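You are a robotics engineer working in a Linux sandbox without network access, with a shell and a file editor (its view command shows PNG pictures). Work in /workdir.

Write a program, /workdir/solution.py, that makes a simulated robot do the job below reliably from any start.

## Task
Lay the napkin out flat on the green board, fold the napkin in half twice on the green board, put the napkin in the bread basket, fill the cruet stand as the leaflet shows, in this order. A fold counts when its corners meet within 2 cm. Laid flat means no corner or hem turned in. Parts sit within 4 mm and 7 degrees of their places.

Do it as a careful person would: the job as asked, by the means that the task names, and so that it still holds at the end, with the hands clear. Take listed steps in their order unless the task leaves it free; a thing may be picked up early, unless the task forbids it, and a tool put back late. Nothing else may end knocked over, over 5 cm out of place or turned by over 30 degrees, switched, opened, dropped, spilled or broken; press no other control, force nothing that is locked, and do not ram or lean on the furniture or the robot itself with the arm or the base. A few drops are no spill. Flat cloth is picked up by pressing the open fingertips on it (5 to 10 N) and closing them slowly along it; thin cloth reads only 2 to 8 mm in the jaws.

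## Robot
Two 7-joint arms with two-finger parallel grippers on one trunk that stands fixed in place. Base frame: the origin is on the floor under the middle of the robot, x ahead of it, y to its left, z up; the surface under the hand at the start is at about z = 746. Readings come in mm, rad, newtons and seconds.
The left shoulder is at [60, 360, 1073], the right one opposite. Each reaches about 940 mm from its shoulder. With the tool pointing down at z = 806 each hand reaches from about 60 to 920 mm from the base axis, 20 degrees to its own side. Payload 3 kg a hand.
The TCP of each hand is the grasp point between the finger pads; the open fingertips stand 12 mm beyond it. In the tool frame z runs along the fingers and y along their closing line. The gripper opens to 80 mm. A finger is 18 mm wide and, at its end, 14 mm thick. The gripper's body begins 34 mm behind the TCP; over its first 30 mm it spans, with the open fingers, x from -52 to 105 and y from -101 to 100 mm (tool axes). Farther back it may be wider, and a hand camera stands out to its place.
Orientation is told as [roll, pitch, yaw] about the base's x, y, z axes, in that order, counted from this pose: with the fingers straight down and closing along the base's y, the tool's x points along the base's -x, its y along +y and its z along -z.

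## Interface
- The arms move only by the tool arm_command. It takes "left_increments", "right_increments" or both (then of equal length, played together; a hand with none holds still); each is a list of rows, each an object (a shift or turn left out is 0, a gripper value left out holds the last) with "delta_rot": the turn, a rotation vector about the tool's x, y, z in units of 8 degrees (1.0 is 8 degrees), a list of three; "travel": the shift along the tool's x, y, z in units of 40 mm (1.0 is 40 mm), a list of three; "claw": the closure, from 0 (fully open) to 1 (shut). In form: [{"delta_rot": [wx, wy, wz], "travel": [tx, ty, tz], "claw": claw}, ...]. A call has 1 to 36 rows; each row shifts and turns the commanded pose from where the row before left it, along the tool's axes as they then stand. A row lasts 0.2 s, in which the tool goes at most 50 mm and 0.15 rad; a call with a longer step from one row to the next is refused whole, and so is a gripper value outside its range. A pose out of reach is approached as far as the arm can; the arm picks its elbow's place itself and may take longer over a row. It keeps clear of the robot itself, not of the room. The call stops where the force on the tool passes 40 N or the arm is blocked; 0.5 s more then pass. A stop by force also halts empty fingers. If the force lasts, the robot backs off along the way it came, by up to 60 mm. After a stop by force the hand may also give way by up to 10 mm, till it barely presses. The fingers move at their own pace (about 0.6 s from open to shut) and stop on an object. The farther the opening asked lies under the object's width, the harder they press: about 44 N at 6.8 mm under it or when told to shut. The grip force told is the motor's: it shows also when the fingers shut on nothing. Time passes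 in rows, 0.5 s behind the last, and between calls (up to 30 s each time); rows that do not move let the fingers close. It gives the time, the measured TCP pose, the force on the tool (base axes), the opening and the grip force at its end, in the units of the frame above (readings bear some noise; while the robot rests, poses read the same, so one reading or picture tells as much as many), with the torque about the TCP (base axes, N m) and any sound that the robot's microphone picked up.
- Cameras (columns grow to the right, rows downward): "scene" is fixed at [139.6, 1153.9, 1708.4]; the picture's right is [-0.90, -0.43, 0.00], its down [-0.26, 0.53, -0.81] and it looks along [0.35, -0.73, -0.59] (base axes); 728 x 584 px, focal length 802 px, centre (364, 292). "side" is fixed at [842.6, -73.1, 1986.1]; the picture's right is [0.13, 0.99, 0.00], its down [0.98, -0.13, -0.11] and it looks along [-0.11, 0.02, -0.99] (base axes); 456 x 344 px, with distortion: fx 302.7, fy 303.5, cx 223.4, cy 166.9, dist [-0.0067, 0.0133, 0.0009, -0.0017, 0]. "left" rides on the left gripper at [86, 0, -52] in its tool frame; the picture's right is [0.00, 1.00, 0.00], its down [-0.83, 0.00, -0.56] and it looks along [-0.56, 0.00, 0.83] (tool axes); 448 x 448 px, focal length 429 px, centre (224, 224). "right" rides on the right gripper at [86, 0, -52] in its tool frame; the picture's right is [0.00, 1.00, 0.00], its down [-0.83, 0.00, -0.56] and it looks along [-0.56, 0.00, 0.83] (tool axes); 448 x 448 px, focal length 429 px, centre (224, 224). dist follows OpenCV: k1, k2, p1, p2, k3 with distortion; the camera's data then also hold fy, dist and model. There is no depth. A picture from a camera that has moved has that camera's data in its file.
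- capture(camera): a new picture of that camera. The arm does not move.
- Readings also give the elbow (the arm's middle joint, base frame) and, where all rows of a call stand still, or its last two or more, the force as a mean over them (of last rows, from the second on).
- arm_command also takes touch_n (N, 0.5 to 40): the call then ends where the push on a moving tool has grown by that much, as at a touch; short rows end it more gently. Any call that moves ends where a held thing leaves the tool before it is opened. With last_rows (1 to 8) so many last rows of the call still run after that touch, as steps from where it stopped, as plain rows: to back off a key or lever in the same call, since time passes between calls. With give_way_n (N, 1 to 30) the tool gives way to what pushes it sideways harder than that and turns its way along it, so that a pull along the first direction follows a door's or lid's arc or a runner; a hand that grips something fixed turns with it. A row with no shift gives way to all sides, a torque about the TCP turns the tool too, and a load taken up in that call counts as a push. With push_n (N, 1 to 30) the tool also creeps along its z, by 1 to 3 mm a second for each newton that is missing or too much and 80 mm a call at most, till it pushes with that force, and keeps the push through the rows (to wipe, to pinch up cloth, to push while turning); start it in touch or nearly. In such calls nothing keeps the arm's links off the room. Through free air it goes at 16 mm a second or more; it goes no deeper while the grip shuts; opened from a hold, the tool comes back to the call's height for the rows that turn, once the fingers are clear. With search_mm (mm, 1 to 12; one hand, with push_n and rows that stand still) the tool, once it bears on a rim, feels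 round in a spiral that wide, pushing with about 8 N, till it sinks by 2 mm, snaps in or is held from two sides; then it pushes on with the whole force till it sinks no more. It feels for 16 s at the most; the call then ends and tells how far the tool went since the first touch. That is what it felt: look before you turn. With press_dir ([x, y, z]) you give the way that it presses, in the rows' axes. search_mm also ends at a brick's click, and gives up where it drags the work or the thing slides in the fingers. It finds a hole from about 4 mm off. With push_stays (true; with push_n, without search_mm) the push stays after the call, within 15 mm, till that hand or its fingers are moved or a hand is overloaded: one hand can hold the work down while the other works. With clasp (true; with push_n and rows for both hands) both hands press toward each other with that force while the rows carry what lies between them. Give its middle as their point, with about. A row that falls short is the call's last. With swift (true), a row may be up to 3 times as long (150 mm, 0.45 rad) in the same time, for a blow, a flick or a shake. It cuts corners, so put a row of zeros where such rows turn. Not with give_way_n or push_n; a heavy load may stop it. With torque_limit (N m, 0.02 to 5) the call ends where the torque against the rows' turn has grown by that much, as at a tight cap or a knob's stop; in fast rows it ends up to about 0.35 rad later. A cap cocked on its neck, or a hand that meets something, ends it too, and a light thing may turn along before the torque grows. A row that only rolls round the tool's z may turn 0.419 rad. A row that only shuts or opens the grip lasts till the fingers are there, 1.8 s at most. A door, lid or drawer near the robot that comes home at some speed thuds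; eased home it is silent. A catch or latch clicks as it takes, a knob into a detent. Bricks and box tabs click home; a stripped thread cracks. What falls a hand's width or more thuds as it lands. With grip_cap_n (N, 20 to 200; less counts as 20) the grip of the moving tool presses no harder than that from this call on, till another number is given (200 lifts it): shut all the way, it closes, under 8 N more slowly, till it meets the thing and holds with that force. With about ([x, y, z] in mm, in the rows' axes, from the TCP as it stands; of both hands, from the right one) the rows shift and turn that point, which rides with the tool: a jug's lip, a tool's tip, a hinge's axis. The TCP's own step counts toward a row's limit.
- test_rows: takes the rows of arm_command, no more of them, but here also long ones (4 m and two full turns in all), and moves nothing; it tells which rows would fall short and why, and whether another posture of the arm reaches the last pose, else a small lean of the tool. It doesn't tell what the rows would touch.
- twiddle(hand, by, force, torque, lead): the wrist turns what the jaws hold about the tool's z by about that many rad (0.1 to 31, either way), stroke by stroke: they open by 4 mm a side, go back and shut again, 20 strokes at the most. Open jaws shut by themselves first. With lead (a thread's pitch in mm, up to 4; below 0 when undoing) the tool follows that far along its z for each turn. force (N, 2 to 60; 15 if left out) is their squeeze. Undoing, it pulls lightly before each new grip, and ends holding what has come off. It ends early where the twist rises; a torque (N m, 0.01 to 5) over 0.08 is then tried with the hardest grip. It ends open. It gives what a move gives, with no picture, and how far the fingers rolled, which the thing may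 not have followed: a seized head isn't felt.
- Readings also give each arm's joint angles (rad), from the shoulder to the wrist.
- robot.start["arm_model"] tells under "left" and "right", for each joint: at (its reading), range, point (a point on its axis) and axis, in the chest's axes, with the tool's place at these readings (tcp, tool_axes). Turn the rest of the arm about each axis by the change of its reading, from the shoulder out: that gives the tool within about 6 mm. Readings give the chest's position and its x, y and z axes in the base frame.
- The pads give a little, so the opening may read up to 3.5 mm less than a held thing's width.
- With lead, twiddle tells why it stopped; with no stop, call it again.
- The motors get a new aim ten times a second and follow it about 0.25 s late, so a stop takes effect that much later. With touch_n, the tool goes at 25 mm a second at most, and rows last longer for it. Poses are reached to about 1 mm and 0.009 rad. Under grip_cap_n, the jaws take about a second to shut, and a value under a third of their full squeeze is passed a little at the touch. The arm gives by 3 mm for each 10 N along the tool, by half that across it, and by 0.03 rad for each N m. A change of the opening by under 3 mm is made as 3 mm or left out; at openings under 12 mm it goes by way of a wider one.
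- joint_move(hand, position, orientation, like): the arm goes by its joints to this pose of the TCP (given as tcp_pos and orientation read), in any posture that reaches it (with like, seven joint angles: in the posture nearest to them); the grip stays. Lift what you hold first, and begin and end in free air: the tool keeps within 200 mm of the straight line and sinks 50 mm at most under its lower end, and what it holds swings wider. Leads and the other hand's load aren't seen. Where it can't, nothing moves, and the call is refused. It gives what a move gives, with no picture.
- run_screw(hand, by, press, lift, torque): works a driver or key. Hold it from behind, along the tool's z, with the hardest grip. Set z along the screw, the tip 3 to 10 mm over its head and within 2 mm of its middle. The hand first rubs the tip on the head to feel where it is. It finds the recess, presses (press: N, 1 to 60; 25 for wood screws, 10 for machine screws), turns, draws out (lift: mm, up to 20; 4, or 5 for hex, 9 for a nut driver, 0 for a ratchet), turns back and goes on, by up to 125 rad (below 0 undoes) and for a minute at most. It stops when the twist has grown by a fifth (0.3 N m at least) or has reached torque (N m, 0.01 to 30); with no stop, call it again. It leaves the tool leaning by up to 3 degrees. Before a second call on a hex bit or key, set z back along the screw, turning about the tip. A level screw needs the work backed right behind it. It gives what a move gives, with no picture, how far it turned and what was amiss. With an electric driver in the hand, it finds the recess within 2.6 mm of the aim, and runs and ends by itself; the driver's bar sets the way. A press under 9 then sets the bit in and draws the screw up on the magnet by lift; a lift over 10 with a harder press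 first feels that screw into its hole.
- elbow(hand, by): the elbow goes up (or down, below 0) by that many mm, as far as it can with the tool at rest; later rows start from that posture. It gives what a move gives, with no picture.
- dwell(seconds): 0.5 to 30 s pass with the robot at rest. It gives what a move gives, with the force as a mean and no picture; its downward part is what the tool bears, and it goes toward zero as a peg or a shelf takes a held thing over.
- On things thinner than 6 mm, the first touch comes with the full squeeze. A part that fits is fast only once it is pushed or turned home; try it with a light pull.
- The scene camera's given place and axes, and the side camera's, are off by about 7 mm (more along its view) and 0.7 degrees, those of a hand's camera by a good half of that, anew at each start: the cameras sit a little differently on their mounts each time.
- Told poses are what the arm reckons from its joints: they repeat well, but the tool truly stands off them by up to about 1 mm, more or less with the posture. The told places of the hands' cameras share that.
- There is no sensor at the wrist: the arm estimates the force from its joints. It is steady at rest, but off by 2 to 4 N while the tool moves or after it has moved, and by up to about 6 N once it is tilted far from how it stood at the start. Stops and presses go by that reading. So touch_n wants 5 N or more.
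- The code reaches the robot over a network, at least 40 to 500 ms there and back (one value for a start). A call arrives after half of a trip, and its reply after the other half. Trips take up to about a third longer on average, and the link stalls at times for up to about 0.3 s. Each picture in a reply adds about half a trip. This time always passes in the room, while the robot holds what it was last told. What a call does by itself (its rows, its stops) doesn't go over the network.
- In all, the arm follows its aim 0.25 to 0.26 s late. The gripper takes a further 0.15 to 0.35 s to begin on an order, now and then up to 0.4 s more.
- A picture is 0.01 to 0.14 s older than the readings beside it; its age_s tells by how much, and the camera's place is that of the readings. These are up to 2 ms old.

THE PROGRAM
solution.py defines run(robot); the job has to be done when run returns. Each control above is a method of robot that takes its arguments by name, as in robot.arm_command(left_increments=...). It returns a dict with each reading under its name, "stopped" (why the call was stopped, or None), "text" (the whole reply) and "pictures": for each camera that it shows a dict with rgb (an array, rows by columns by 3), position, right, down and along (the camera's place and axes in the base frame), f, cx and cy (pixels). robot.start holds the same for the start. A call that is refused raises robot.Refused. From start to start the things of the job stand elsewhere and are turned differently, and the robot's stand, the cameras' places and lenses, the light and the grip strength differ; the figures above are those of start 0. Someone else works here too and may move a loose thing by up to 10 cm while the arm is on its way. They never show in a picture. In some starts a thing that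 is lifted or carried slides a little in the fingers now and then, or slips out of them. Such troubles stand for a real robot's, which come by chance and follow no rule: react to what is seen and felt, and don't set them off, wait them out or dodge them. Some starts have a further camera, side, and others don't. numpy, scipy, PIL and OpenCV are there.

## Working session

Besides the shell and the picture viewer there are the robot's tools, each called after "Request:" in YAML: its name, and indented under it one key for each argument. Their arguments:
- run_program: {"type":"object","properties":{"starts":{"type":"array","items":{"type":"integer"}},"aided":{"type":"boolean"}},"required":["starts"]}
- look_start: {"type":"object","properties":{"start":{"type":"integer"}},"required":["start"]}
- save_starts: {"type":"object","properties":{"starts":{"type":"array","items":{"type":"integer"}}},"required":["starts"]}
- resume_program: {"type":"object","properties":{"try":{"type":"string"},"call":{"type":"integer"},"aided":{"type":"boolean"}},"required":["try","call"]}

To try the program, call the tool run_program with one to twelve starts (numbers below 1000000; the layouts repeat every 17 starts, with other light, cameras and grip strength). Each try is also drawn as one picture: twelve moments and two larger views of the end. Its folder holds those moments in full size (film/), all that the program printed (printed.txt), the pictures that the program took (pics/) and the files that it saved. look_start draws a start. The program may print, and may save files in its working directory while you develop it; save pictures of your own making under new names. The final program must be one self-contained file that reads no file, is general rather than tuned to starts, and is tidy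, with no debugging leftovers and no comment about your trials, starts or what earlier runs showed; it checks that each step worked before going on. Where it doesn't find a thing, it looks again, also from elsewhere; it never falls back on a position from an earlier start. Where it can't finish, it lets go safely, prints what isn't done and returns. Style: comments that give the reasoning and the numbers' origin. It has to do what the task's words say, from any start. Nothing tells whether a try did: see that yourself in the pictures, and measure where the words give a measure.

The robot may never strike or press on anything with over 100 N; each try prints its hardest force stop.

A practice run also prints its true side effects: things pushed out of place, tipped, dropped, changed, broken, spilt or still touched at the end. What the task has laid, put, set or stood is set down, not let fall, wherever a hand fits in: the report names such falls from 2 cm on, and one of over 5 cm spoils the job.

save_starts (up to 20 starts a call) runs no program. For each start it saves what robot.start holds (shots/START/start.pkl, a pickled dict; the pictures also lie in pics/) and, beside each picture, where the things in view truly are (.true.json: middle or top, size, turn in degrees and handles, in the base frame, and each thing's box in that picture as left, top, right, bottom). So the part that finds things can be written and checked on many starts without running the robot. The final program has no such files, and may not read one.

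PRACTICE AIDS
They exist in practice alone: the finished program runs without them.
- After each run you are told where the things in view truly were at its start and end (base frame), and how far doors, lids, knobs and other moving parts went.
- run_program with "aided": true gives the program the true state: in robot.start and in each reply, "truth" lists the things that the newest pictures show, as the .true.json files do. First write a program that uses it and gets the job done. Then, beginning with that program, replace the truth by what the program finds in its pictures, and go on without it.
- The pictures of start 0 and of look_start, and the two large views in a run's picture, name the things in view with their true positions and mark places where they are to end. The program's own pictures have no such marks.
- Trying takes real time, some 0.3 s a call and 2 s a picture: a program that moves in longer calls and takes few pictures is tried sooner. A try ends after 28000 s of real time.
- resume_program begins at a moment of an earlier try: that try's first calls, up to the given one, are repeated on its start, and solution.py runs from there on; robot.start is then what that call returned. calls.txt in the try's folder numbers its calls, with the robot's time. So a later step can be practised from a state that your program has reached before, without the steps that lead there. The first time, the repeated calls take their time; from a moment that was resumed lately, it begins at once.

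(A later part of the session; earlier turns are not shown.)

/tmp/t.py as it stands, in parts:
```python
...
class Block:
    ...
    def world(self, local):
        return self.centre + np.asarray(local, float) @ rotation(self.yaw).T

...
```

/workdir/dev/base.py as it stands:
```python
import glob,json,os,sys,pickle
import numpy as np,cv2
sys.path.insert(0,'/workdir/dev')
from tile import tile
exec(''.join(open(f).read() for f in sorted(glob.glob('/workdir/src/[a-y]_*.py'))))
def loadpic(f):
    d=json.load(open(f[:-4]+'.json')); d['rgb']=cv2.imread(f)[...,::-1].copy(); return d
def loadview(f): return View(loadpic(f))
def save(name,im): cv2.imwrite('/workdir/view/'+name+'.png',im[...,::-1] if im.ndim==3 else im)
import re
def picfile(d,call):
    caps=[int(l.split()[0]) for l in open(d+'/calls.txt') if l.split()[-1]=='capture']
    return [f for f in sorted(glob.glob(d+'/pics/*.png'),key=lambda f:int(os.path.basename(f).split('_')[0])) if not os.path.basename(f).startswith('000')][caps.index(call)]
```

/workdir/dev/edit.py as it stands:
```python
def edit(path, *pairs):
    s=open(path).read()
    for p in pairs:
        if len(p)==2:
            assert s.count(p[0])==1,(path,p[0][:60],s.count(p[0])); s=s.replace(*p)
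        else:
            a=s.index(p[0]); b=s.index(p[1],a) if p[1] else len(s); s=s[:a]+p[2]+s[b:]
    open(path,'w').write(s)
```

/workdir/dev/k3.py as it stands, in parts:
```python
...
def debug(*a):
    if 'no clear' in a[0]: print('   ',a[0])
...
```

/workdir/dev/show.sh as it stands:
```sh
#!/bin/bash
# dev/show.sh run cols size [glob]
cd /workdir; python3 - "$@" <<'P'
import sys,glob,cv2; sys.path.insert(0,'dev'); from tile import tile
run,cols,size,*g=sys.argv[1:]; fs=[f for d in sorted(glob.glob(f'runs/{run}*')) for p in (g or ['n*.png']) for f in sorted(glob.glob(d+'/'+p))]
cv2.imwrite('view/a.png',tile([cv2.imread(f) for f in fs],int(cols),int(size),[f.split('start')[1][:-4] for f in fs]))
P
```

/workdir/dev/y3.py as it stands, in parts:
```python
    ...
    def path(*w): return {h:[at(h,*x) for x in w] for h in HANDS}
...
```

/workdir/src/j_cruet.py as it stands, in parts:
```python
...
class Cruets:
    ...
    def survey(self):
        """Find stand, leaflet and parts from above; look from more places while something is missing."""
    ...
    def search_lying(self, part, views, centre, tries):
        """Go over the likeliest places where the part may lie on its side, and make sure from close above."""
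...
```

```bash
cd /workdir && for s in 114 122 121 115; do echo == $s; sed -n '/^SERVED\|^GIVEUP/,$p' runs/108_start$s/debug.txt | cut -c1-200 | head -60; done
```

```text
== 114
SERVED 750 #301
lying? toothpick holder 0.34
lying? salt shaker 0.00
lying? pepper shaker 0.00
survey 1.31 [663 360] 275 {chil:[464 406] oil :[538 431] vine:[602 532] toot:[470 265] salt:[454 338] pepp:[390 268]} {}
shaker 0.45
shaker 1.91
hover chilli oil bottle 0.75 [1.00 0.89] [-122 -0.00 -0.00]
grip None 16.2 [0.20 -0.33 0.20 -0.10 -0.10 0.06]
carry None 16.2 [700 363 968 3.5 0.13 -0.22]
stand 1.64 [-0.14 1.43]
down [1.74 -0.30 16.7 0.01 -0.15 -0.30] [0.20 1.00 7.0]
down [0.94 -0.00 16.8 0.01 -0.18 0.16] [0.40 1.60 9.5]
down [0.79 0.43 16.4 0.01 -0.10 -0.18] [0.50 1.70 7.5]
down [1.49 -0.37 16.6 0.01 0.01 -0.17] [0.50 1.10 7.0]
down [0.04 0.10 16.7 0.01 0.27 0.19] [0.20 1.10 7.3]
down [0.79 -0.03 16.5 0.01 0.18 -0.16] [-0.50 -0.40 6.3]
down [1.49 -0.03 16.0 -0.51 0.24 -0.16] [0.00 0.60 7.9]
down [1.14 -0.10 15.7 0.01 0.00 0.00] [1.20 1.60 7.5]
down [1.68 -0.05 15.5 0.01 -0.01 0.17] [0.10 2.90 8.1]
down [0.69 -0.76 15.9 0.01 0.51 0.04] [-0.50 2.60 7.6]
down [0.44 -0.00 16.4 0.01 0.13 -0.28] [-0.70 -0.10 6.2]
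down [0.89 -1.26 16.3 0.58 -0.05 0.63] [-1.00 2.00 5.4]
down [0.90 0.05 16.2 0.13 -0.18 0.10] [0.20 2.80 8.5]
down [1.04 -0.20 16.4 -0.22 -0.16 -0.13] [0.00 -0.10 6.2]
down [0.80 -0.15 16.4 0.30 0.12 -0.11] [-0.60 1.70 7.3]
down [1.79 -0.44 16.3 -0.22 -0.31 0.38] [-0.30 3.1 6.5]
down [2.84 0.90 15.7 -0.10 -0.96 -0.18] [0.20 1.40 8.3]
down [1.79 0.66 15.6 0.41 -0.38 -0.32] [-0.50 1.80 8.0]
down [0.88 0.35 15.5 -0.10 -0.32 -0.31] [-1.00 3.3 7.2]
carry None 16.2 [465 407 883 -122 -0.04 0.36]
lying? toothpick holder 0.35
lying? salt shaker 0.00
lying? pepper shaker 0.00
survey 1.30 [663 360] 275 {chil:[471 417] oil :[538 431] vine:[602 532] toot:[470 265] salt:[454 338] pepp:[390 268]} {}
hover chilli oil bottle 0.80 [1.20 1.68] [-26.0 0.00 -0.00]
grip None 16.2 [0.37 -0.51 -0.30 -0.01 -0.26 0.13]
carry None 16.2 [699 362 967 3.8 -0.01 0.11]
stand 1.58 [0.33 1.66]
down [0.65 -0.93 -0.10 -0.22 -0.13 0.16] [-1.30 1.50 -0.30]
  in chilli oil bottle 0.95
hover oil cruet 0.77 [1.69 0.61] [-80 0.00 -0.00]
grip None 20.4 [-0.17 0.51 -0.40 0.01 -0.21 -0.15]
carry None 20.4 [688 418 990 -86 0.00 0.00]
stand 1.59 [1.33 1.45]
down [0.38 0.28 -0.20 0.11 0.00 0.00] [0.00 1.50 -0.10]
  in oil cruet 1.02
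hover vinegar cruet 0.74 [2.09 0.68] [-44 0.00 -0.00]
grip None 20.4 [-0.21 0.04 -0.10 -0.17 -0.24 -0.08]
carry None 20.4 [697 307 990 -68 0.31 0.00]
stand 1.53 [1.47 1.19]
down [-0.67 0.05 0.20 0.10 0.20 -0.04] [-1.10 1.80 -2.00]
  in vinegar cruet 1.34
hover toothpick holder 0.56 [1.54 1.72] [-44 -4.3 4.2]
grip None 31 [-0.56 1.20 0.40 -0.17 -0.20 -0.02]
carry None 31 [632 357 920 -176 5.9 0.54]
stand 1.68 [0.89 -0.03]
down [0.70 0.33 0.60 -0.29 -0.22 0.07] [-0.10 2.00 -0.10]
  in toothpick holder 0.59
hover salt shaker 0.57 [1.13 0.25] [-164 -5.8 -1.65]
== 122
SERVED 604 #271
lying? toothpick holder 0.31
lying? salt shaker 0.00
lying? pepper shaker 0.00
survey 1.28 [767 439] 356 {chil:[602 362] oil :[601 546] vine:[741 581] toot:[535 339] salt:[547 446] pepp:[663 320]} {}
shaker 1.49
shaker 0.40
hover chilli oil bottle 0.86 [1.17 -0.12] [-14.0 0.00 -0.00]
grip None 15.9 [-0.75 0.90 0.10 -0.21 -0.14 0.15]
  !! 304 row 7 (left hand): the held thing left the tool [] sw [0 -1]
carry stopped in row 7 (left hand): the held thing left the tool; the commanded pose is now the measured one 0.00 [642 389 990 -32 -0.25 0.03]
lying? chilli oil bottle 1.41
lying? toothpick holder 0.32
lying? salt shaker 0.00
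lying? pepper shaker 0.00
survey 1.31 [767 439] 356 {oil :[601 546] vine:[741 581] toot:[534 338] salt:[663 320] pepp:[547 446]} {chil:[[616 304] 276]}
stand up chilli oil bottle True [620 264 756 -84 -5.4 52] [584 130 836 -44 27.3 -26.4]
grip None 16.3 [0.84 -0.98 4.2 0.06 0.02 0.03]
carry None 16.3 [584 131 867 -44 27.5 -26.4]
hover chilli oil bottle 0.90 [5.9 -6.2] [-44 0.00 -0.00]
grip None 16.1 [0.16 0.09 -0.20 -0.29 -0.20 -0.04]
carry None 16.1 [770 475 966 -92 0.00 0.11]
stand 1.64 [0.25 0.85]
down [0.99 -0.42 2.60 0.21 0.01 0.17] [0.20 1.00 1.30]
  in chilli oil bottle 0.94
hover oil cruet 0.68 [0.83 -0.69] [-32 0.00 -0.00]
grip None 20.4 [0.13 0.76 0.20 -0.31 -0.12 -0.19]
carry None 20.4 [714 473 991 -38 -0.29 0.01]
stand 1.87 [-0.75 0.33]
down [0.29 0.55 0.30 -0.27 -0.29 0.01] [1.10 -0.80 -1.70]
  in oil cruet 1.19
hover vinegar cruet 0.87 [0.50 -1.00] [-68 0.00 -0.00]
grip None 20.6 [1.03 -0.35 -0.10 -0.01 0.11 -0.27]
  !! 369 row 3 (left hand): the held thing left the tool [] sw [1 -1]
carry stopped in row 3 (left hand): the held thing left the tool; the commanded pose is now the measured one 9.3 [742 580 901 -68 0.11 -0.27]
lying? toothpick holder 0.32
lying? salt shaker 0.00
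lying? pepper shaker 0.00
survey 1.28 [767 439] 356 {vine:[744 583] toot:[535 338] salt:[547 446] pepp:[663 320]} {}
hover vinegar cruet 0.82 [1.00 -1.50] [-68 2.25 -5.6]
grip None 20.4 [-0.17 0.25 -0.20 -0.12 -0.09 0.19]
carry None 20.4 [824 465 990 -25.9 5.3 -2.68]
stand 1.75 [-0.13 -0.09]
down [0.59 -0.16 0.00 0.10 -0.13 -0.05] [-0.20 0.30 -0.10]
  in vinegar cruet 1.29
hover toothpick holder 0.85 [0.03 0.50] [-56 -3.4 5.0]
grip None 31 [0.32 -0.36 -0.20 -0.08 -0.14 -0.08]
carry None 31 [765 407 918 -92 -0.02 5.9]
stand 1.59 [0.25 0.11]
down [1.34 -0.17 -0.10 0.11 -0.24 -0.09] [0.30 0.00 0.10]
  in toothpick holder 0.60
hover salt shaker 0.76 [0.68 -0.43] [-32 0.00 -0.00]
grip None 32 [0.81 1.03 0.50 -0.09 0.09 0.15]
carry None 32 [712 412 935 -134 0.08 -0.08]
stand 1.59 [0.25 -0.17]
down [0.89 0.12 0.70 -0.07 0.08 -0.08] [0.30 1.30 1.40]
  in salt shaker 0.79
hover pepper shaker 0.66 [0.00 -0.35] [-80 0.00 -0.00]
grip None 32 [-0.79 -0.10 0.20 -0.10 0.00 0.00]
carry None 32 [817 403 935 -56 0.33 0.22]
== 121
GIVEUP Late()
lying? toothpick holder 0.27
lying? salt shaker 0.06
lying? pepper shaker 0.00
survey 1.26 [770 334] 266 {chil:[559 375] oil :[607 317] vine:[569 180] toot:[649 467] salt:[676 189] pepp:[459 175]} {}
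shaker 1.22
shaker 0.48
hover chilli oil bottle 0.86 [-0.93 0.62] [-14.0 0.00 -0.00]
grip None 16.2 [-0.85 -0.00 0.10 0.08 -0.19 -0.07]
carry None 16.2 [805 331 966 -1.78 -0.11 0.23]
stand 1.50 [-0.68 0.63]
down [0.33 0.14 -0.20 0.11 0.00 0.11] [1.40 0.20 -0.10]
  in chilli oil bottle 1.05
hover oil cruet 0.77 [-0.16 0.50] [-62 0.00 -0.00]
grip None 20.3 [-1.05 0.05 0.30 -0.11 -0.15 -0.08]
carry None 20.3 [803 388 990 -92 -0.19 -0.39]
stand 1.58 [0.35 1.60]
down [-0.55 -0.13 0.30 -0.30 -0.24 -0.28] [1.50 -1.00 -0.40]
  in oil cruet 1.17
hover vinegar cruet 0.93 [-0.07 0.91] [-44 0.00 -0.00]
grip None 20.6 [0.23 0.43 -0.10 -0.29 -0.08 0.24]
carry None 20.6 [796 276 990 -80 0.27 -0.19]
stand 1.46 [-0.01 1.13]
down [1.28 0.12 -0.10 -0.27 0.15 -0.21] [0.10 -1.70 0.10]
  in vinegar cruet 1.02
hover toothpick holder 0.60 [-0.37 0.48] [-44 -4.3 4.2]
grip None 31 [-0.32 0.30 -0.50 0.28 0.05 0.07]
  !! 613 row 5 (left hand): the held thing left the tool [] sw [-1 9]
carry stopped in row 5 (left hand): the held thing left the tool; the commanded pose is now the measured one 18.2 [669 438 852 -75 -1.57 3.3]
lying? toothpick holder 1.33
lying? salt shaker 0.24
lying? pepper shaker 0.00
survey 1.33 [770 334] 266 {salt:[675 189] pepp:[459 175]} {toot:[[612 420] 212]}
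stand up toothpick holder True [602 413 756 -148 44 27.6] [587 -19.2 789 -44 27.3 -26.4]
unwind left [360 500 1090 0.00 0.00 0.00] [-0.43 -0.71 -0.01 2.67 -0.00 1.18 -0.43] [0.50 0.20 -0.60 0.00 -0.11 -0.11]
grip None 31 [-0.37 -0.42 -0.70 -0.25 0.07 -0.18]
  !! 640 row 14 (left hand): the held thing left the tool [] sw [25 9]
carry stopped in row 14 (left hand): the held thing left the tool; the commanded pose is now the measured one 0.00 [593 165 849 -88 34 -3.1]
unwind left [360 500 1090 0.00 0.00 0.00] [-0.43 -0.71 -0.00 2.67 0.00 1.18 -0.43] [-0.10 -0.30 0.20 0.11 0.23 0.00]
lying? toothpick holder 1.12
lying? salt shaker 0.00
lying? pepper shaker 0.00
survey 1.26 [770 334] 266 {salt:[676 189] pepp:[459 175]} {toot:[[631 177] 250]}
stand up toothpick holder True [627 165 756 -110 17.8 49] [587 -19.2 789 -44 27.3 -26.4]
grip None 31 [-0.24 -0.30 1.90 -0.52 0.13 -1.00]
carry None 31 [588 -20.2 819 -44 27.5 -26.4]
hover toothpick holder 0.52 [2.32 -0.50] [-44 -4.3 4.2]
grip None 31 [0.85 0.77 -1.20 -0.00 -0.01 0.01]
carry None 31 [738 337 919 -182 6.1 -0.21]
stand 1.72 [0.83 -0.25]
down [-1.17 0.67 7.9 -0.10 0.13 -0.01] [1.00 0.00 -0.20]
  in toothpick holder 0.62
hover salt shaker 0.59 [0.10 0.00] [-98 -0.00 -0.00]
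grip None 32 [-0.07 -0.33 0.00 0.20 0.02 0.11]
  !! 695 row 3 (left hand): the held thing left the tool [] sw [2 9]
carry stopped in row 3 (left hand): the held thing left the tool; the commanded pose is now the measured one 0.00 [676 189 846 -98 0.02 0.11]
lying? salt shaker 0.00
lying? pepper shaker 0.00
survey 1.42 [770 334] 266 {salt:[677 189] pepp:[459 175]} {}
hover salt shaker 0.57 [0.44 0.49] [-98 -0.00 -0.00]
== 115
GIVEUP Late()
lying? toothpick holder 0.74
lying? salt shaker 0.00
lying? pepper shaker 0.00
survey 1.26 [700 412] 345 {chil:[775 553] oil :[441 412] vine:[550 389] salt:[565 469] pepp:[475 314]} {toot:[[380 320] 192]}
shaker 0.51
shaker 1.15
hover chilli oil bottle 0.81 [1.00 -1.15] [10.0 0.00 0.00]
grip None 16.2 [1.47 0.05 -0.80 -0.09 0.26 -0.13]
carry None 16.2 [710 446 967 -104 0.06 -0.25]
stand 1.31 [0.77 1.59]
down [0.13 0.41 16.5 0.12 0.12 0.03] [-0.30 -1.50 7.0]
down [0.13 -0.99 16.1 -0.16 -0.37 0.63] [0.70 -1.40 6.4]
down [0.48 0.04 16.3 0.29 -0.17 0.04] [-1.80 -0.90 8.8]
down [-0.32 -0.26 16.2 -0.22 -0.19 0.17] [0.00 -2.10 7.0]
down [0.33 -0.09 16.2 -0.11 -0.26 0.13] [-0.50 -1.40 6.7]
down [0.28 -1.01 -0.50 1.21 -0.23 0.29] [-0.80 -3.3 7.9]
  in chilli oil bottle 0.97
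hover oil cruet 0.86 [0.26 -1.35] [-44 0.00 -0.00]
grip None 20.5 [-0.34 0.17 -0.80 -0.18 0.12 0.29]
carry None 20.5 [654 455 990 -20.4 0.04 0.11]
stand 1.59 [-0.17 -0.83]
down [-0.26 0.58 -1.00 -0.40 0.00 0.00] [0.60 -1.20 0.10]
  in oil cruet 1.22
hover vinegar cruet 0.88 [-0.79 -0.82] [-104 -0.00 -0.00]
grip None 20.6 [0.93 -0.93 -1.10 0.07 0.03 0.11]
carry None 20.6 [761 427 990 -19.7 0.16 -0.06]
stand 1.49 [0.47 -1.62]
down [0.08 0.78 -1.00 0.18 0.16 -0.06] [1.40 -1.00 -1.10]
  in vinegar cruet 1.20
stand up toothpick holder False [387 322 756 12.0 -9.8 -2.08] [534 130 762 80 -1.74 -9.8]
grip stopped in row 11 (left hand): the force on the tool changed by as much as was asked; the commanded pose now lies on the row's line, as far along as the tool got 50 [0.69 0.45 12.9 -0.29 0.30 -0.
lying? toothpick holder 0.69
lying? salt shaker 0.24
lying? pepper shaker 0.00
survey 1.35 [700 412] 345 {salt:[565 468] pepp:[475 315]} {toot:[[380 320] 190]}
stand up toothpick holder False [387 322 756 10.0 0.00 0.00] [534 130 762 80 0.00 0.00]
grip stopped in row 11 (left hand): the force on the tool changed by as much as was asked; the commanded pose now lies on the row's line, as far along as the tool got 50 [1.34 -1.49 11.3 -0.03 0.11 0.
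lying? toothpick holder 0.69
lying? salt shaker 0.00
lying? pepper shaker 0.03
survey 1.39 [700 412] 345 {salt:[565 469] pepp:[475 315]} {toot:[[381 320] 192]}
stand up toothpick holder False [388 322 756 12.0 0.00 0.00] [534 130 762 80 0.00 0.00]
grip stopped in row 12 (left hand): the force on the tool changed by as much as was asked; the commanded pose now lies on the row's line, as far along as the tool got 50 [-0.61 0.35 11.4 -0.08 0.02 -0
lying? toothpick holder 0.65
lying? salt shaker 0.00
lying? pepper shaker 0.00
survey 1.38 [700 412] 345 {salt:[565 469] pepp:[475 315]} {toot:[[380 320] 190]}
stand up toothpick holder False [387 322 756 10.0 -9.8 -1.74] [534 130 762 80 -1.74 -9.8]
grip stopped in row 11 (left hand): the force on the tool changed by as much as was asked; the commanded pose now lies on the row's line, as far along as the tool got 50 [0.74 -0.39 13.1 -0.18 0.13 -0
lying? toothpick holder 0.65
lying? salt shaker 0.24
lying? pepper shaker 0.00
survey 1.42 [700 412] 345 {salt:[565 468] pepp:[478 320]} {toot:[[381 321] 192]}
stand up toothpick holder False [388 323 756 12.0 -9.8 -2.08] [534 130 762 80 -1.74 -9.8]
grip stopped in row 11 (left hand): the force on the tool changed by as much as was asked; the commanded pose now lies on the row's line, as far along as the tool got 50 [0.49 -0.25 12.5 -0.07 -0.01 -
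GIVEUP Late()
```

```bash
cd /workdir && cat src/j_cruet.py
```

```text
# ----------------------------------------------------------------------------- filling the cruet stand

HOVER_Z = TABLE_Z + 180     # open fingertips clear the bottles' spouts by over 20 mm
JAW_ROOM = 9.0              # on each side of a part, coming down; half of it going up from the stand
# A hole leaves under 1 mm of play and the aim is good to 1.5 mm or so: places to try, nearest first.
HOLE_SEARCH = [np.zeros(2)] + [heading(a) * r for r, n in ((1.7, 60), (3.3, 30)) for a in range(0, 360, n)]


def best_grip(planner, poses, opening, obstacles):
    """Of some poses for the left hand, the cost and the one with most room that can also go straight up."""
    spare = np.minimum(reach_left("left", poses), reach_left("left", raised(poses, 60)))
    poses, spare = poses[spare > 8], spare[spare > 8]
    if len(poses):
        near = [o for o in obstacles if o.distance(poses[0, :3]) < 330]
        gap = np.min([planner.clearance(raised(poses, dz), opening, near) for dz in (0, 14, 32)], 0)
        cost = 160 / np.maximum(gap, 0.1) + 300 / spare + np.linalg.norm(poses[:, 4:], axis=1) / 4 + np.abs(poses[:, 3] + 45) / 60
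        if gap[np.argmin(cost)] > 2.5:
            return cost.min(), poses[np.argmin(cost)]
    return math.inf, None


def round_about(xy, z, lean):
    """The poses at a point that lean only about the closing line, so that the pads stay upright."""
    return np.array([pose(xy, z, yaw, heading(yaw) * lean) for yaw in range(-200, 130, 6)])


class Cruets:
    """Fills the stand with the left hand, bottles first, as the leaflet's steps go."""

    def __init__(self, worker):
        self.worker = worker
        self.stand = self.leaflet = None
        self.standing = {}      # the places of the parts that stand on the table
        self.lying = {}         # the blocks of those that have fallen over
        self.seated = []

    def solids(self, without=None):
        upright = [(part, xy, self.worker.surface(xy)) for part, xy in self.standing.items() if part is not without]
        upright += [(part, self.stand.world(part.hole), FLOOR_Z) for part in self.seated]
        handle = Post(self.stand.world((0, 4)), 7, TABLE_Z + 114)
        return ([self.stand, handle, self.leaflet] + [post for part, *place in upright for post in part.posts(*place)] +
                [block for part, block in self.lying.items() if part is not without])

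    def above_all(self):
        """The empty hand travels higher than any part, since parts may have been moved."""
        worker, board = self.worker, self.worker.board
        worker.obstacles = [Block(board.centre, board.yaw, (600, 900), TABLE_Z + 150), self.leaflet or Leaflet(board)]

    def room_at(self, points):
        """How far points are from where no loose part can be: the stand, the leaflet, before the table."""
        before = self.worker.board.local(points)[..., 0] + self.worker.board.half[0] + 45
        return np.min([self.stand.distance(points), self.leaflet.distance(points) + 10, before], 0)

    def survey(self):
        """Find stand, leaflet and parts from above; look from more places while something is missing."""
        worker, board = self.worker, self.worker.board
        self.above_all()
        wanted = [part for part in PARTS if part not in self.seated]
        centre, views, known = board.world((0, 310)), [], self.standing
        for places in ([(-90, 290, -175, 0), (130, 300, -175, 0), (130, 490, -175, 0), (-90, 490, -175, 0)],
                       [(-120, 90, -175, 0), (90, 70, -175, 0), (40, 200, -60, 20), (60, 560, -110, 15), (0, 400, 0, 25)]):
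            for *local, yaw, slant in places:
                with contextlib.suppress(GiveUp):
                    views.append(worker.look("left", on_level(board.world(local), TABLE_Z), 480, yaw, slant))
            self.leaflet, score = find_leaflet(views, board), 0
            if self.seated:
                _, score = find_stand([self.stand_view(copy.copy(v)) for v in views], self.stand.centre, 95, [self.stand.yaw], 1, 1.5)
            if score < 0.7:
                self.stand, score = find_stand(views, centre, 440, range(0, 360, 3))
            self.lying = {part: block for part in wanted if (block := self.search_lying(part, views, centre, 1))}
            self.standing = find_parts([part for part in wanted if part not in self.lying], views, centre, 400,
                                       lambda p: np.min([self.room_at(p)] + [b.distance(p) for b in self.lying.values()], 0))
            debug("survey", score, self.stand.centre, self.stand.yaw, {p.name[:4]: s for p, s in self.standing.items()},
                  {p.name[:4]: (s.centre, s.yaw) for p, s in self.lying.items()})
            if score > 0.7 and len(self.standing) + len(self.lying) == len(wanted):
                break
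        if score < 0.55:
            raise GiveUp("the cruet stand is not to be seen")
        shakers = [self.standing.pop(part) for part in (SALT, PEPPER) if part in self.standing]
        for xy in shakers:
            self.standing.setdefault(self.which_shaker(xy, known), xy)
        for part in set(wanted) - set(self.standing) - set(self.lying):
            if block := self.search_lying(part, views, centre, 4):
                self.lying[part] = block

    def search_lying(self, part, views, centre, tries):
        """Go over the likeliest places where the part may lie on its side, and make sure from close above."""
        empty = []
        for _ in range(tries):
            guess, score = find_lying(part, views, centre, 460, 3,
                                      room_at=lambda p: np.min([self.room_at(p)] + [e.distance(p) for e in empty], 0))
            if score < 0.2:
                break
            with contextlib.suppress(GiveUp):
                view = self.worker.look("left", on_level(guess.centre, TABLE_Z + 20), 320, -170)
                block, score = find_lying(part, [view], guess.centre, 100, 1, self.worker.surface(guess.centre))
                debug("lying?", part.name, score)
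                if score > 0.65:
                    return block
            empty.append(Post(guess.centre, 30, TABLE_Z + 100))
        return None

    def which_shaker(self, xy, known):
        """In its own shadow salt looks nearly as dark as pepper, so a shaker is seen from two sides."""
        for part in (SALT, PEPPER):
            if part in known and norm(known[part] - xy) < 10:
                return part
        light = max(side_brightness(SALT, xy, self.worker.look("left", on_level(xy, TABLE_Z + 30), 330, yaw, 25)) for yaw in (-70, 10))
        debug("shaker", light)
        return SALT if light > 0.75 else PEPPER

    def stand_view(self, view):
        """The view without what the seated parts, the stand's handle and a held part cover."""
        for part in self.seated:
            view.hide(part.hull(self.stand.world(part.hole), FLOOR_Z))
        view.hide([np.r_[self.stand.world((0, 4)) + heading(a) * radius, z] for a in range(0, 360, 45)
                   for z, radius in ((PLATE_Z, 3), (TABLE_Z + 113, 7))])
        if len(self.worker.load):
            view.hide(hand_points(self.worker.at("left"), self.worker.load))
        return view

    def stands_in_hole(self, part):
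        """Seen aslant, a cap lies well beside its ring in the picture, so an empty hole is not taken for it."""
        self.above_all()
        hole = self.stand.world(part.hole)
        for yaw in (self.worker.aim["left"][3], -120, 0):
            view = self.worker.look("left", on_level(hole, FLOOR_Z + part.height), 260, yaw, 24)
            xy, edges, _, _ = part_evidence(part, [view], hole, 30, 2, FLOOR_Z, sunk=True)
            _, score = peak(xy, edges * (np.linalg.norm(xy - hole, axis=-1) < 5))
            debug("  in", part.name, score)
            if score > 0.42:
                return True
        return False

    def plan(self, part):
        """The poses that take the part and that seat it: the same lean for both keeps it upright."""
        solids, xy, (height, radius) = self.solids(part), self.standing[part], part.grip
        options = [(best_grip(self.worker, round_about(xy, self.worker.surface(xy) + height, lean), 2 * (radius + JAW_ROOM), solids),
                    best_grip(self.worker, round_about(self.stand.world(part.hole), FLOOR_Z + height, lean), 2 * radius + JAW_ROOM, solids))
                   for lean in range(-48, 49, 6)]
        (_, take), (_, seat) = min(options, key=lambda pair: pair[0][0] + pair[1][0])
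        if take is None or seat is None:
            raise GiveUp(f"the hand has no room round the {part.name}")
        return take, seat

    def close_on(self, p, radius, fast_to):
        """Come down from the hover with open jaws, feeling for the last stretch, and grip."""
        worker, opening = self.worker, 2 * (radius + JAW_ROOM)
        stopped = (worker.move({"left": [raised(p, HOVER_Z - p[2]), raised(p, fast_to)]}, 20, opening) or
                   worker.move({"left": p}, 4, touch_n=12))
        if not stopped:
            worker.grip(["left"], np.r_[np.linspace(opening, 2 * radius, 4), 0, 0], grip_cap_n=200)
        debug("grip", stopped, worker.width("left"), worker.at("left") - p)
        return not stopped and self.holds(radius)

    def holds(self, radius):
        return -6 < self.worker.width("left") - 2 * radius < 3

    def take(self, part, p):
        """Look once more from just above, then grip the part. False if it is no longer there."""
        worker, foot = self.worker, p[2] - part.grip[0]
        hover, opening = {"left": raised(p, HOVER_Z - p[2])}, 2 * (part.grip[1] + JAW_ROOM)
        self.above_all()
        if worker.go(hover, opening):
            return False
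        view = worker.picture("left")
        # A tool that leans forward looks past the part.
        if not view.shows(on_level([p[:2] + heading(a) * part.radius for a in range(0, 360, 45)], foot)).all():
            view = worker.look("left", on_level(p[:2], foot + 30), 280, p[3], 24)
            if worker.go(hover, opening):
                return False
        xy, edges, colour, _ = part_evidence(part, [view], p[:2], 30, 2, foot)
        spot, score = peak(xy, edges * (colour > 0.2))
        debug("hover", part.name, score, spot - p[:2], p[3:])
        if score < 0.42 or norm(spot - p[:2]) > 10:
            return False
        p[:2] = spot
        return self.close_on(p, part.grip[1], part.height - part.grip[0] + 16)

    def carry(self, goal, radius, rise):
        """Lift what is held and bring it to a pose; False if it is lost on the way."""
        worker = self.worker
        stopped = worker.move({"left": raised(worker.aim["left"], rise)}, 15)
        stopped = stopped or not self.holds(radius) or worker.go({"left": goal}, step=30)
        debug("carry", stopped, worker.width("left"), worker.at("left"))
        return not stopped and self.holds(radius)

    def lower(self, p, start):
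        """Down until the held part touches; slowly, since a stop comes 0.25 s late. Returns the height left."""
        worker = self.worker
        over = np.r_[p[:2], worker.aim["left"][2], p[3:]]
        if not worker.move({"left": [over, raised(p, start)]}, 15):
            worker.move({"left": raised(p, -8)}, 2, touch_n=6)
        return worker.at("left")[2] - p[2]

    def seat(self, part, p):
        """Carry the held part over its hole and let it down. False if it was lost or did not go in."""
        worker = self.worker
        # From 125 mm up the camera sees the hole beyond the part's foot.
        if not self.carry(raised(p, 125), part.grip[1], 45):
            return False
        stand, score = find_stand([self.stand_view(worker.picture("left"))], self.stand.centre, 100, [self.stand.yaw], 2, 1.5)
        debug("stand", score, stand.centre - self.stand.centre)
        if score < 0.5 or norm(stand.centre - self.stand.centre) > 6:
            return False
        start = 42
        for offset in HOLE_SEARCH:
            p[:2] = stand.world(part.hole) + offset
            # The upper plate is 19 mm over the floor. A foot that rubs in the hole goes on if the hand yields.
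            if self.lower(p, start) > 3:
                worker.grip(["left"], [0] * 10, push_n=8, give_way_n=2, press_dir=(-axes(p)[2]).tolist())
            height = worker.at("left")[2] - p[2]
            debug("down", worker.at("left") - p, worker.force("left"))
            if height < 10 or not self.holds(part.grip[1]):
                return self.holds(part.grip[1])
            start = height + 7
            worker.move({"left": raised(worker.aim["left"], start + p[2] - worker.aim["left"][2])}, 10)
        return False

    def let_go(self, radius):
        worker = self.worker
        worker.grip(["left"], [2 * radius + JAW_ROOM] * 4)
        worker.load = np.zeros((0, 3))
        worker.move({"left": raised(worker.aim["left"], max(HOVER_Z - worker.aim["left"][2], 0))}, 20)

    def move_in(self, part):
        """One try with a standing part. If it does not go in, it is set down again where it stood."""
        worker, radius = self.worker, part.grip[1]
        take, seat = self.plan(part)
        done = False
        if self.take(part, take):
            worker.obstacles = self.solids(part)
            worker.load = (part.hull(take[:2], take[2] - part.grip[0]) - take[:3]) @ axes(take)
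            done = self.seat(part, seat)
            if not done and self.holds(radius) and self.carry(raised(take, 50), radius, 30):
                self.lower(take, 25)
        self.let_go(radius)
        return done

    def stand_up(self, part):
        """Set a fallen part on its foot on the free board; if the hand has no room for that, first lay it there.

        Held by the cap with the tool leaning 52 degrees toward the cap's end, a quarter turn stands it up."""
        worker, block, solids = self.worker, self.lying[part], self.solids(part)
        places = [worker.board.world((u, v)) for u in (-60, 40, -140) for v in (40, -60, 110)]
        xy = max(places, key=lambda place: min(min(o.distance(on_level(place, BOARD_Z + 10)) for o in solids), 130))
        z, (height, radius) = max(block.top - part.radius, block.top - 2 * part.radius + 16.5), part.grip
        yaws = wrap(block.yaw) + np.array([-360, 0])
        poses = np.array([pose(block.world((height - 4 - part.height / 2, 0)), z, yaw, heading(yaw) * -52) for yaw in yaws])
        _, take = best_grip(worker, poses, 2 * (radius + JAW_ROOM), solids)
        _, put = best_grip(worker, round_about(xy, BOARD_Z + height - 4, 38), 2 * radius + JAW_ROOM, solids)
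        upright = take is not None and put is not None
        if not upright:
            radius, middle = part.radius, block.world((-0.12 * part.height, 0))
            poses = np.array([pose(middle, z, yaw, heading(yaw) * lean) for yaw in np.r_[yaws, yaws + 180] for lean in range(-30, 31, 10)])
            _, take = best_grip(worker, poses, 2 * (radius + JAW_ROOM), solids)
            if take is None:
                raise GiveUp(f"the hand has no room round the fallen {part.name}")
            turn = wrap(take[3] - 100 - block.yaw + 45) - 45 - take[3]
            put = pose(xy, z + BOARD_Z - worker.surface(middle), take[3] + turn, rotation(turn) @ take[4:])
        debug("stand up", part.name, upright, take, put)
        self.above_all()
        if not worker.go({"left": raised(take, HOVER_Z - take[2])}, 2 * (radius + JAW_ROOM)) and self.close_on(take, radius, 45):
            worker.obstacles = solids
            worker.load = (on_level(np.vstack([block.corners(), block.centre]), block.top - 2 * part.radius) - take[:3]) @ axes(take)
            if self.carry(raised(put, 30), radius, 40):
                self.lower(put, 18)
                if upright:
                    del self.lying[part]
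                    self.standing[part] = xy
            elif self.holds(radius) and self.carry(raised(take, 40), radius, 5):
                self.lower(take, 20)
        self.let_go(radius)

    def put_in(self, part):
        """One try at a part, from wherever it is. True once it is seen in its hole."""
        if part in self.lying:
            self.stand_up(part)
        return part not in self.lying and (part not in self.standing or self.move_in(part)) and self.stands_in_hole(part)

    def fill(self):
        self.worker.go({"right": REST["right"]})
        self.survey()
        for part in PARTS:
            reason = "it was lost or did not go in"
            for _ in range(10):
                try:
                    if self.put_in(part):
                        break
                except GiveUp as hindrance:
                    reason = hindrance
                    debug("hindrance", hindrance)
                self.survey()
            else:
                raise GiveUp(f"the {part.name} is not in the cruet stand: {reason}")
            self.standing.pop(part, None)
            self.seated.append(part)
```

```bash
cd /workdir && grep -h "lying?" runs/0[6-9]*/debug.txt runs/1*/debug.txt runs/0[0-5]*/printed.txt 2>/dev/null | awk '{s=$NF; if (s>0.45) print $2, s}' | sort | awk '{a[$1]=a[$1]" "$2} END{for(k in a) print k":"a[k]}'; grep -n "capture" runs/108_start115/calls.txt | tail -60 | head -30; ls runs/108_start115/pics | grep left.png | tail -62 | tr '\n' ' '; cat dev/fake.py | head -40
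```

```text
oil: 0.69 0.70 0.82 0.89 0.92 1.28
toothpick: 0.64 0.65 0.65 0.66 0.66 0.67 0.69 0.69 0.69 0.69 0.74 1.04 1.05 1.08 1.08 1.08 1.09 1.09 1.09 1.10 1.12 1.12 1.33 1.62
vinegar: 0.99 0.99 0.99 1.00 1.01 1.01 1.01 1.02 1.02 1.02
salt: 1.04 1.06 1.06 1.06 1.07 1.07 1.09 1.10 1.10 1.10 1.14 1.15 1.16 1.18 1.18
pepper: 0.90 0.91 0.94 0.96 0.96 0.97 0.97 0.98 0.98 1.01 1.02 1.02 1.03 1.06
chilli: 1.41 1.58 1.77
395:395 876.5 s capture
410:410 929.8 s capture
412:412 932.0 s capture
420:420 953.8 s capture
429:429 980.5 s capture
432:432 983.8 s capture
435:435 987.5 s capture
438:438 991.1 s capture
441:441 994.9 s capture
444:444 998.6 s capture
447:447 1002.2 s capture
450:450 1011.3 s capture
466:466 1066.3 s capture
468:468 1068.8 s capture
470:470 1071.1 s capture
473:473 1075.1 s capture
475:475 1092.3 s capture
477:477 1099.1 s capture
479:479 1103.2 s capture
481:481 1123.5 s capture
483:483 1127.4 s capture
485:485 1131.3 s capture
487:487 1135.1 s capture
490:490 1142.4 s capture
496:496 1154.6 s capture
523:523 1208.4 s capture
525:525 1214.7 s capture
531:531 1227.2 s capture
537:537 1241.6 s capture
539:539 1248.5 s capture
397_left.png 400_left.png 403_left.png 406_left.png 409_left.png 412_left.png 481_left.png 484_left.png 488_left.png 491_left.png 494_left.png 497_left.png 500_left.png 503_left.png 520_left.png 522_left.png 524_left.png 527_left.png 529_left.png 532_left.png 534_left.png 536_left.png 538_left.png 540_left.png 542_left.png 545_left.png 551_left.png 579_left.png 581_left.png 588_left.png 594_left.png 596_left.png 602_left.png 608_left.png 617_left.png 619_left.png 621_left.png 624_left.png 626_left.png 628_left.png 630_left.png 638_left.png 641_left.png 643_left.png 646_left.png 648_left.png 650_left.png 652_left.png 660_left.png 662_left.png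 664_left.png 667_left.png 670_left.png 672_left.png 674_left.png 682_left.png 684_left.png 686_left.png 689_left.png 691_left.png 693_left.png 695_left.png exec(open('dev/base.py').read())
import pickle
ST=pickle.load(open(sorted(__import__('glob').glob('shots/*/start.pkl'))[0],'rb'))
CENTRES=[(645,40),(595,-10),(645,-60),(645,90),(545,-60),(595,-60),(645,-60),(695,-10),(695,-60),(545,40),(495,-10),(595,40),(545,40),(595,90),(595,40),(595,-10),(645,90)]
class FR:
    start=ST; Refused=Exception
def fake(c,bk=(235,-349,0)):
    A=Worker(FR()); A.board=Block(c,0,(205,210),746); A.keep_to_board(); A.obstacles[-1]=Block(A.board.world(bk[:2]),bk[2],(123,123),782); return A
def why(A,paths,opening,start=None):
    tr={}; out=[]
    for h in HANDS:
        p=np.vstack([(start or A.aim)[h],*paths.get(h,[])]); tr[h]=blend(p,np.linspace(0,len(p)-1,43))
        if h in paths:
            g=A.clearance(tr[h],opening); r=reach_left(h,tr[h]); out+=[h,'gap %.0f@%d'%(g.min(),g.argmin()),'reach %.0f@%d'%(r.min(),r.argmin())]
    g=np.array([gap_between_arms(*p) for p in zip(tr['left'][::3],tr['right'][::3])]); return out+['arms %.0f@%d (%.0f %.0f)'%(g.min(),3*g.argmin(),g[0],g[-1])]
```

```bash
cd /workdir && dev/show.sh 108_start115 4 400 pics/52[02479]_left.png pics/53[24]_left.png pics/624_left.png; grep -l "lying? \(oil cruet 0.69\|oil cruet 0.70\|oil cruet 0.8\|toothpick holder 0.6\)" runs/*/debug.txt runs/*/printed.txt
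```

```text
runs/064_start47/debug.txt
runs/102_start98/debug.txt
runs/108_start115/debug.txt
```

View /workdir/view/a.png

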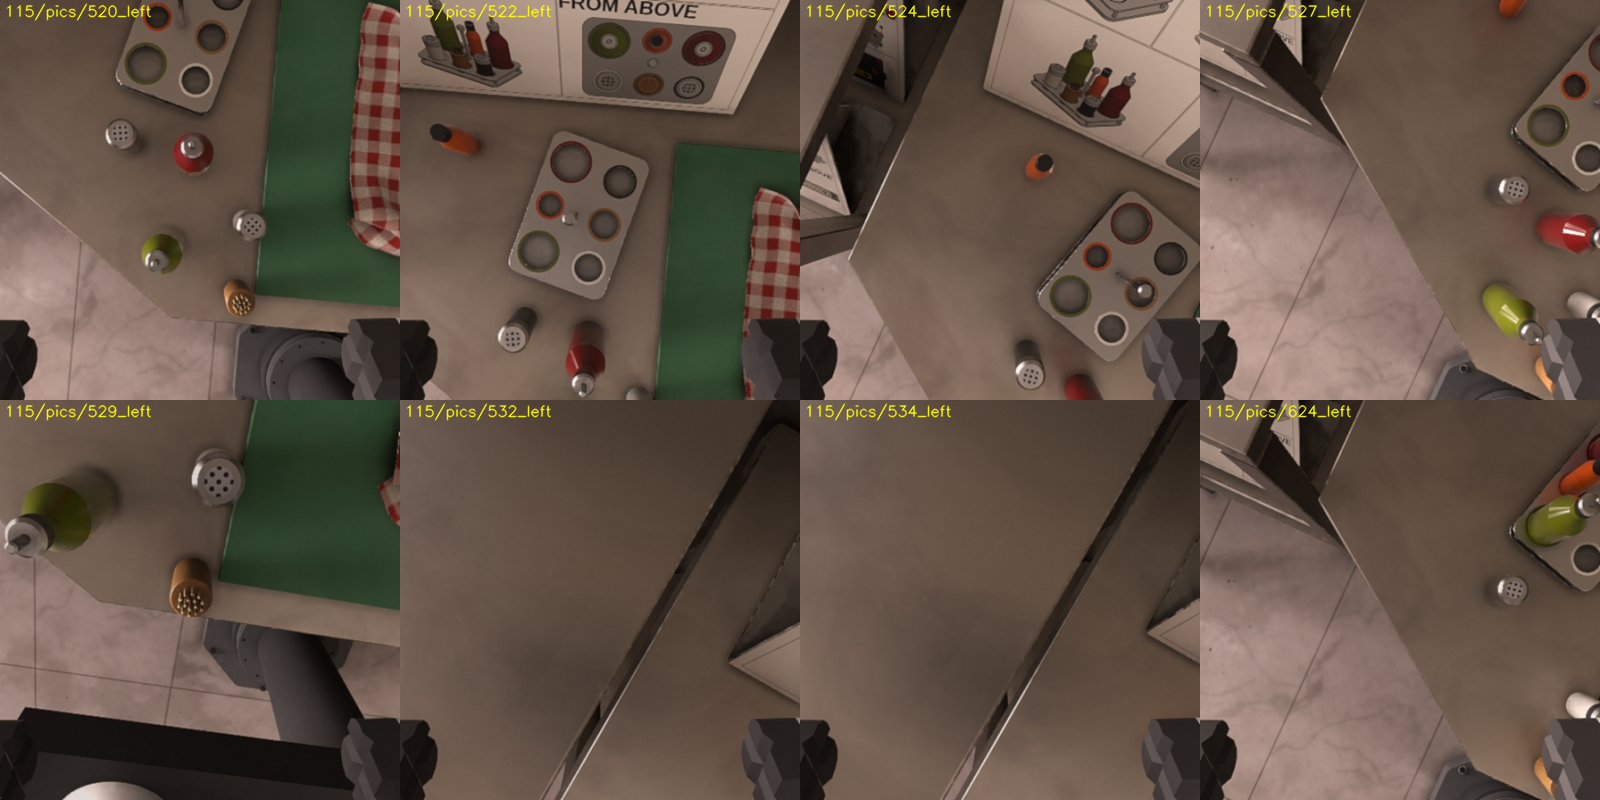

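```bash
cd /workdir && for d in 064_start47 102_start98; do echo == $d; grep -A5 "lying? \(oil cruet 0.[678]\|toothpick holder 0.6\)" runs/$d/debug.txt | cut -c1-200 | head -40; done; grep -h "lying? oil" runs/*/debug.txt | sort | uniq -c
```

```text
== 064_start47
lying? oil cruet 0.82
lying? vinegar cruet 1.01
lying? toothpick holder 1.09
lying? salt shaker 1.06
lying? pepper shaker 0.94
survey 1.33 [703 412] 345 {} {chil:[[573 188] 8] oil :[[437 409] 314] vine:[[555 386] 310] toot:[[402 322] 282] salt:[[704 192] 274] pepp:[[489 188] 282]}
--
lying? oil cruet 0.89
lying? vinegar cruet 0.99
lying? toothpick holder 1.12
lying? salt shaker 1.07
lying? pepper shaker 1.02
survey 1.13 [702 412] 345 {} {chil:[[531 17.0] 260] oil :[[436 407] 312] vine:[[554 383] 308] toot:[[402 321] 282] salt:[[704 189] 274] pepp:[[489 186] 280]}
--
lying? oil cruet 0.70
lying? vinegar cruet 0.99
lying? toothpick holder 1.08
lying? salt shaker 1.07
lying? pepper shaker 0.00
survey 1.37 [702 412] 345 {} {oil :[[472 359] 318] vine:[[555 384] 310] toot:[[402 321] 282] salt:[[704 190] 274]}
lying? oil cruet 0.69
lying? vinegar cruet 1.02
lying? toothpick holder 1.04
lying? salt shaker 1.06
lying? pepper shaker 0.96
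survey 1.22 [702 412] 345 {} {oil :[[471 358] 322] vine:[[554 383] 308] toot:[[402 321] 282] salt:[[704 189] 274] pepp:[[489 186] 280]}
== 102_start98
lying? toothpick holder 0.69
lying? salt shaker 0.00
lying? pepper shaker 0.00
survey 1.27 [701 412] 345 {chil:[776 553] oil :[442 413] vine:[551 389] salt:[565 469] pepp:[476 316]} {toot:[[382 320] 198]}
shaker 0.45
shaker 1.16
--
lying? toothpick holder 0.67
lying? salt shaker 0.00
lying? pepper shaker 0.00
survey 1.39 [701 412] 345 {salt:[565 469] pepp:[476 315]} {toot:[[382 320] 198]}
stand up toothpick holder False [389 322 756 18.0 -9.5 -3.1] [535 131 762 80 -1.74 -9.8]
grip stopped in row 11 (left hand): the force on the tool changed by as much as was asked; the commanded pose now lies on the row's line, as far along as the tool got 50 [1.46 0.25 12.6 -0.13 -0.12 0.
lying? toothpick holder 0.66
lying? salt shaker 0.00
lying? pepper shaker 0.00
survey 1.37 [701 412] 345 {salt:[565 469] pepp:[476 316]} {toot:[[382 320] 198]}
stand up toothpick holder False [389 322 756 18.0 -9.5 -3.1] [535 131 762 80 -1.74 -9.8]
grip stopped in row 11 (left hand): the force on the tool changed by as much as was asked; the commanded pose now lies on the row's line, as far along as the tool got 50 [0.96 0.05 12.7 -0.02 0.16 0.1
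lying? toothpick holder 0.69
lying? salt shaker 0.00
lying? pepper shaker 0.00
survey 1.36 [701 412] 345 {salt:[565 469] pepp:[476 316]} {toot:[[381 320] 196]}
stand up toothpick holder False [388 322 756 16.0 -9.6 -2.76] [535 131 762 80 -1.74 -9.8]
grip stopped in row 11 (left hand): the force on the tool changed by as much as was asked; the commanded pose now lies on the row's line, as far along as the tool got 50 [0.28 -0.50 12.8 -0.06 -0.05 -
lying? toothpick holder 0.66
lying? salt shaker 0.00
lying? pepper shaker 0.00
survey 1.35 [701 412] 345 {salt:[565 469] pepp:[476 316]} {toot:[[389 322] 14]}
stand up toothpick holder False [381 320 756 14.0 -9.7 -2.42] [535 131 762 -100 1.74 9.8]
grip stopped in row 11 (left hand): the force on the tool changed by as much as was asked; the commanded pose now lies on the row's line, as far along as the tool got 50 [0.95 -0.05 13.8 -0.05 0.54 -0
lying? toothpick holder 0.64
lying? salt shaker 0.00
lying? pepper shaker 0.00
survey 1.33 [701 412] 345 {toot:[390 323] salt:[565 469] pepp:[476 316]} {}
hover toothpick holder 0.80 [0.62 -0.59]
grip None 31 [0.01 0.19 0.20 0.52 0.25 -0.19]
      1 lying? oil cruet 0.69
      1 lying? oil cruet 0.70
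      1 lying? oil cruet 0.82
      1 lying? oil cruet 0.89
      1 lying? oil cruet 0.92
      1 lying? oil cruet 1.28
```

```bash
cd /workdir && python - <<'E'
import sys; sys.path.insert(0,'dev')
from edit import edit
edit('src/j_cruet.py',
 ('''    def survey(self):
        """Find stand, leaflet and parts from above; look from more places while something is missing."""
''','''    def survey(self, lost=None, sure=0.8):
        """Find stand, leaflet and parts from above; look from more places while something is missing.

        A part that was `lost` is taken to have fallen over if that fits so `sure`ly; others only if they are not seen to stand."""
'''),
 ('''        centre, views, known = board.world((0, 310)), [], self.standing
''','''        suspects = [part for part in wanted if part is lost or part in self.lying]
        centre, views, known = board.world((0, 310)), [], self.standing
'''),
 ('''for part in wanted if (block := self.search_lying(part, views, centre, 1))}''','''for part in suspects if (block := self.search_lying(part, views, centre, 1, sure))}'''),
 ('''self.search_lying(part, views, centre, 4):''','''self.search_lying(part, views, centre, 4, 0.62):'''),
 ('''    def search_lying(self, part, views, centre, tries):''','''    def search_lying(self, part, views, centre, tries, sure):'''),
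 ('''                if score > 0.65:
                    return block''','''                if score > sure:
                    return block'''),
 ('''            for _ in range(10):
                try:''','''            # Fallen parts fit with 0.7 to 1.8, but a standing one that is seen aslant may reach 0.75 too. So the doubt goes both ways.
            for sure in (0.8, 0.62, math.inf) * 4:
                try:'''),
 ('''                    debug("hindrance", hindrance)
                self.survey()''','''                    debug("hindrance", hindrance)
                self.survey(part, sure)'''))
E
python - <<'E'
import glob,re
n=f=0
for d in sorted(glob.glob('/workdir/runs/10[2-9]_*')):
    try: L=open(d+'/debug.txt').read().split('\n')
    except: continue
    for i,l in enumerate(L):
        if l.startswith('scoop') and L[i-1].startswith('slide') and L[i-2].startswith('hem'):
            m=re.match(r'scoop (.*?) \[([-\d. ]+)\] \[([-\d. ]+)\]',l); w=[float(x) for x in m[2].split()]; n+=1
            if m[1]!='None' or not all(0.5<x<17 for x in w): f+=1; print(d[14:],m[1][:40],w,L[i-2],[x for x in L[i:i+4] if 'snap' in x][:1])
print(n,f)
E
```

```text
102_start93 None [0.0, 1.9] hem [306 [553 45] [514 -199]] 0 0.75 ['  snap 4 #236 0.63 [[472 -253 741] [446 49 741] [567 -12.0 747] [737 -234 752]] 778']
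102_start94 None [0.0, 2.9] hem [278 [386 150] [375 -66]] 0 0.75 ['  snap 4 #232 0.57 [[304 -99 741] [312 142 741] [410 -143 747] [610 -146 748]] 782']
103_start109 None [0.0, 1.6] hem [334 [551 100] [540 -170]] 0 0.75 ['  snap 6 #314 0.57 [[438 -219 741] [461 112 742] [531 -171 747] [709 -138 750]] 793']
103_start112 None [2.3, 0.0] hem [325 [324 97] [308 -165]] 0 0.75 ['  snap 6 #157 0.83 [[236 -208 739] [250 117 740] [515 -49 747] [563 -213 747]] 768']
107_start103 None [0.0, 2.0] hem [253 [432 -0.76] [453 -189]] 0 0 []
107_start98 None [0.0, 2.1] hem [305 [452 184] [432 -64]] 0 0.75 ['  snap 4 #81 0.52 [[337 -152 733] [348 144 741] [448 38 747] [632 -87 750]] 784']
108_start115 None [1.8, 0.0] hem [331 [420 193] [426 -75]] 0 0.75 ['  snap 5 #277 0.62 [[502 108 748] [549 134 748] [335 165 737] [359 -170 741]] 777']
108_start115 None [2.1, 0.0] hem [310 [393 132] [399 -114]] 1 2.25 ['  snap 7 #304 0.62 [[495 97 749] [541 124 748] [328 148 732] [364 -182 741]] 772']
108_start115 None [1.8, 0.0] hem [308 [386 109] [403 -129]] -1 3.8 ['  snap 9 #333 0.63 [[500 94 749] [547 119 748] [334 150 734] [359 -183 741]] 771']
102 9
```

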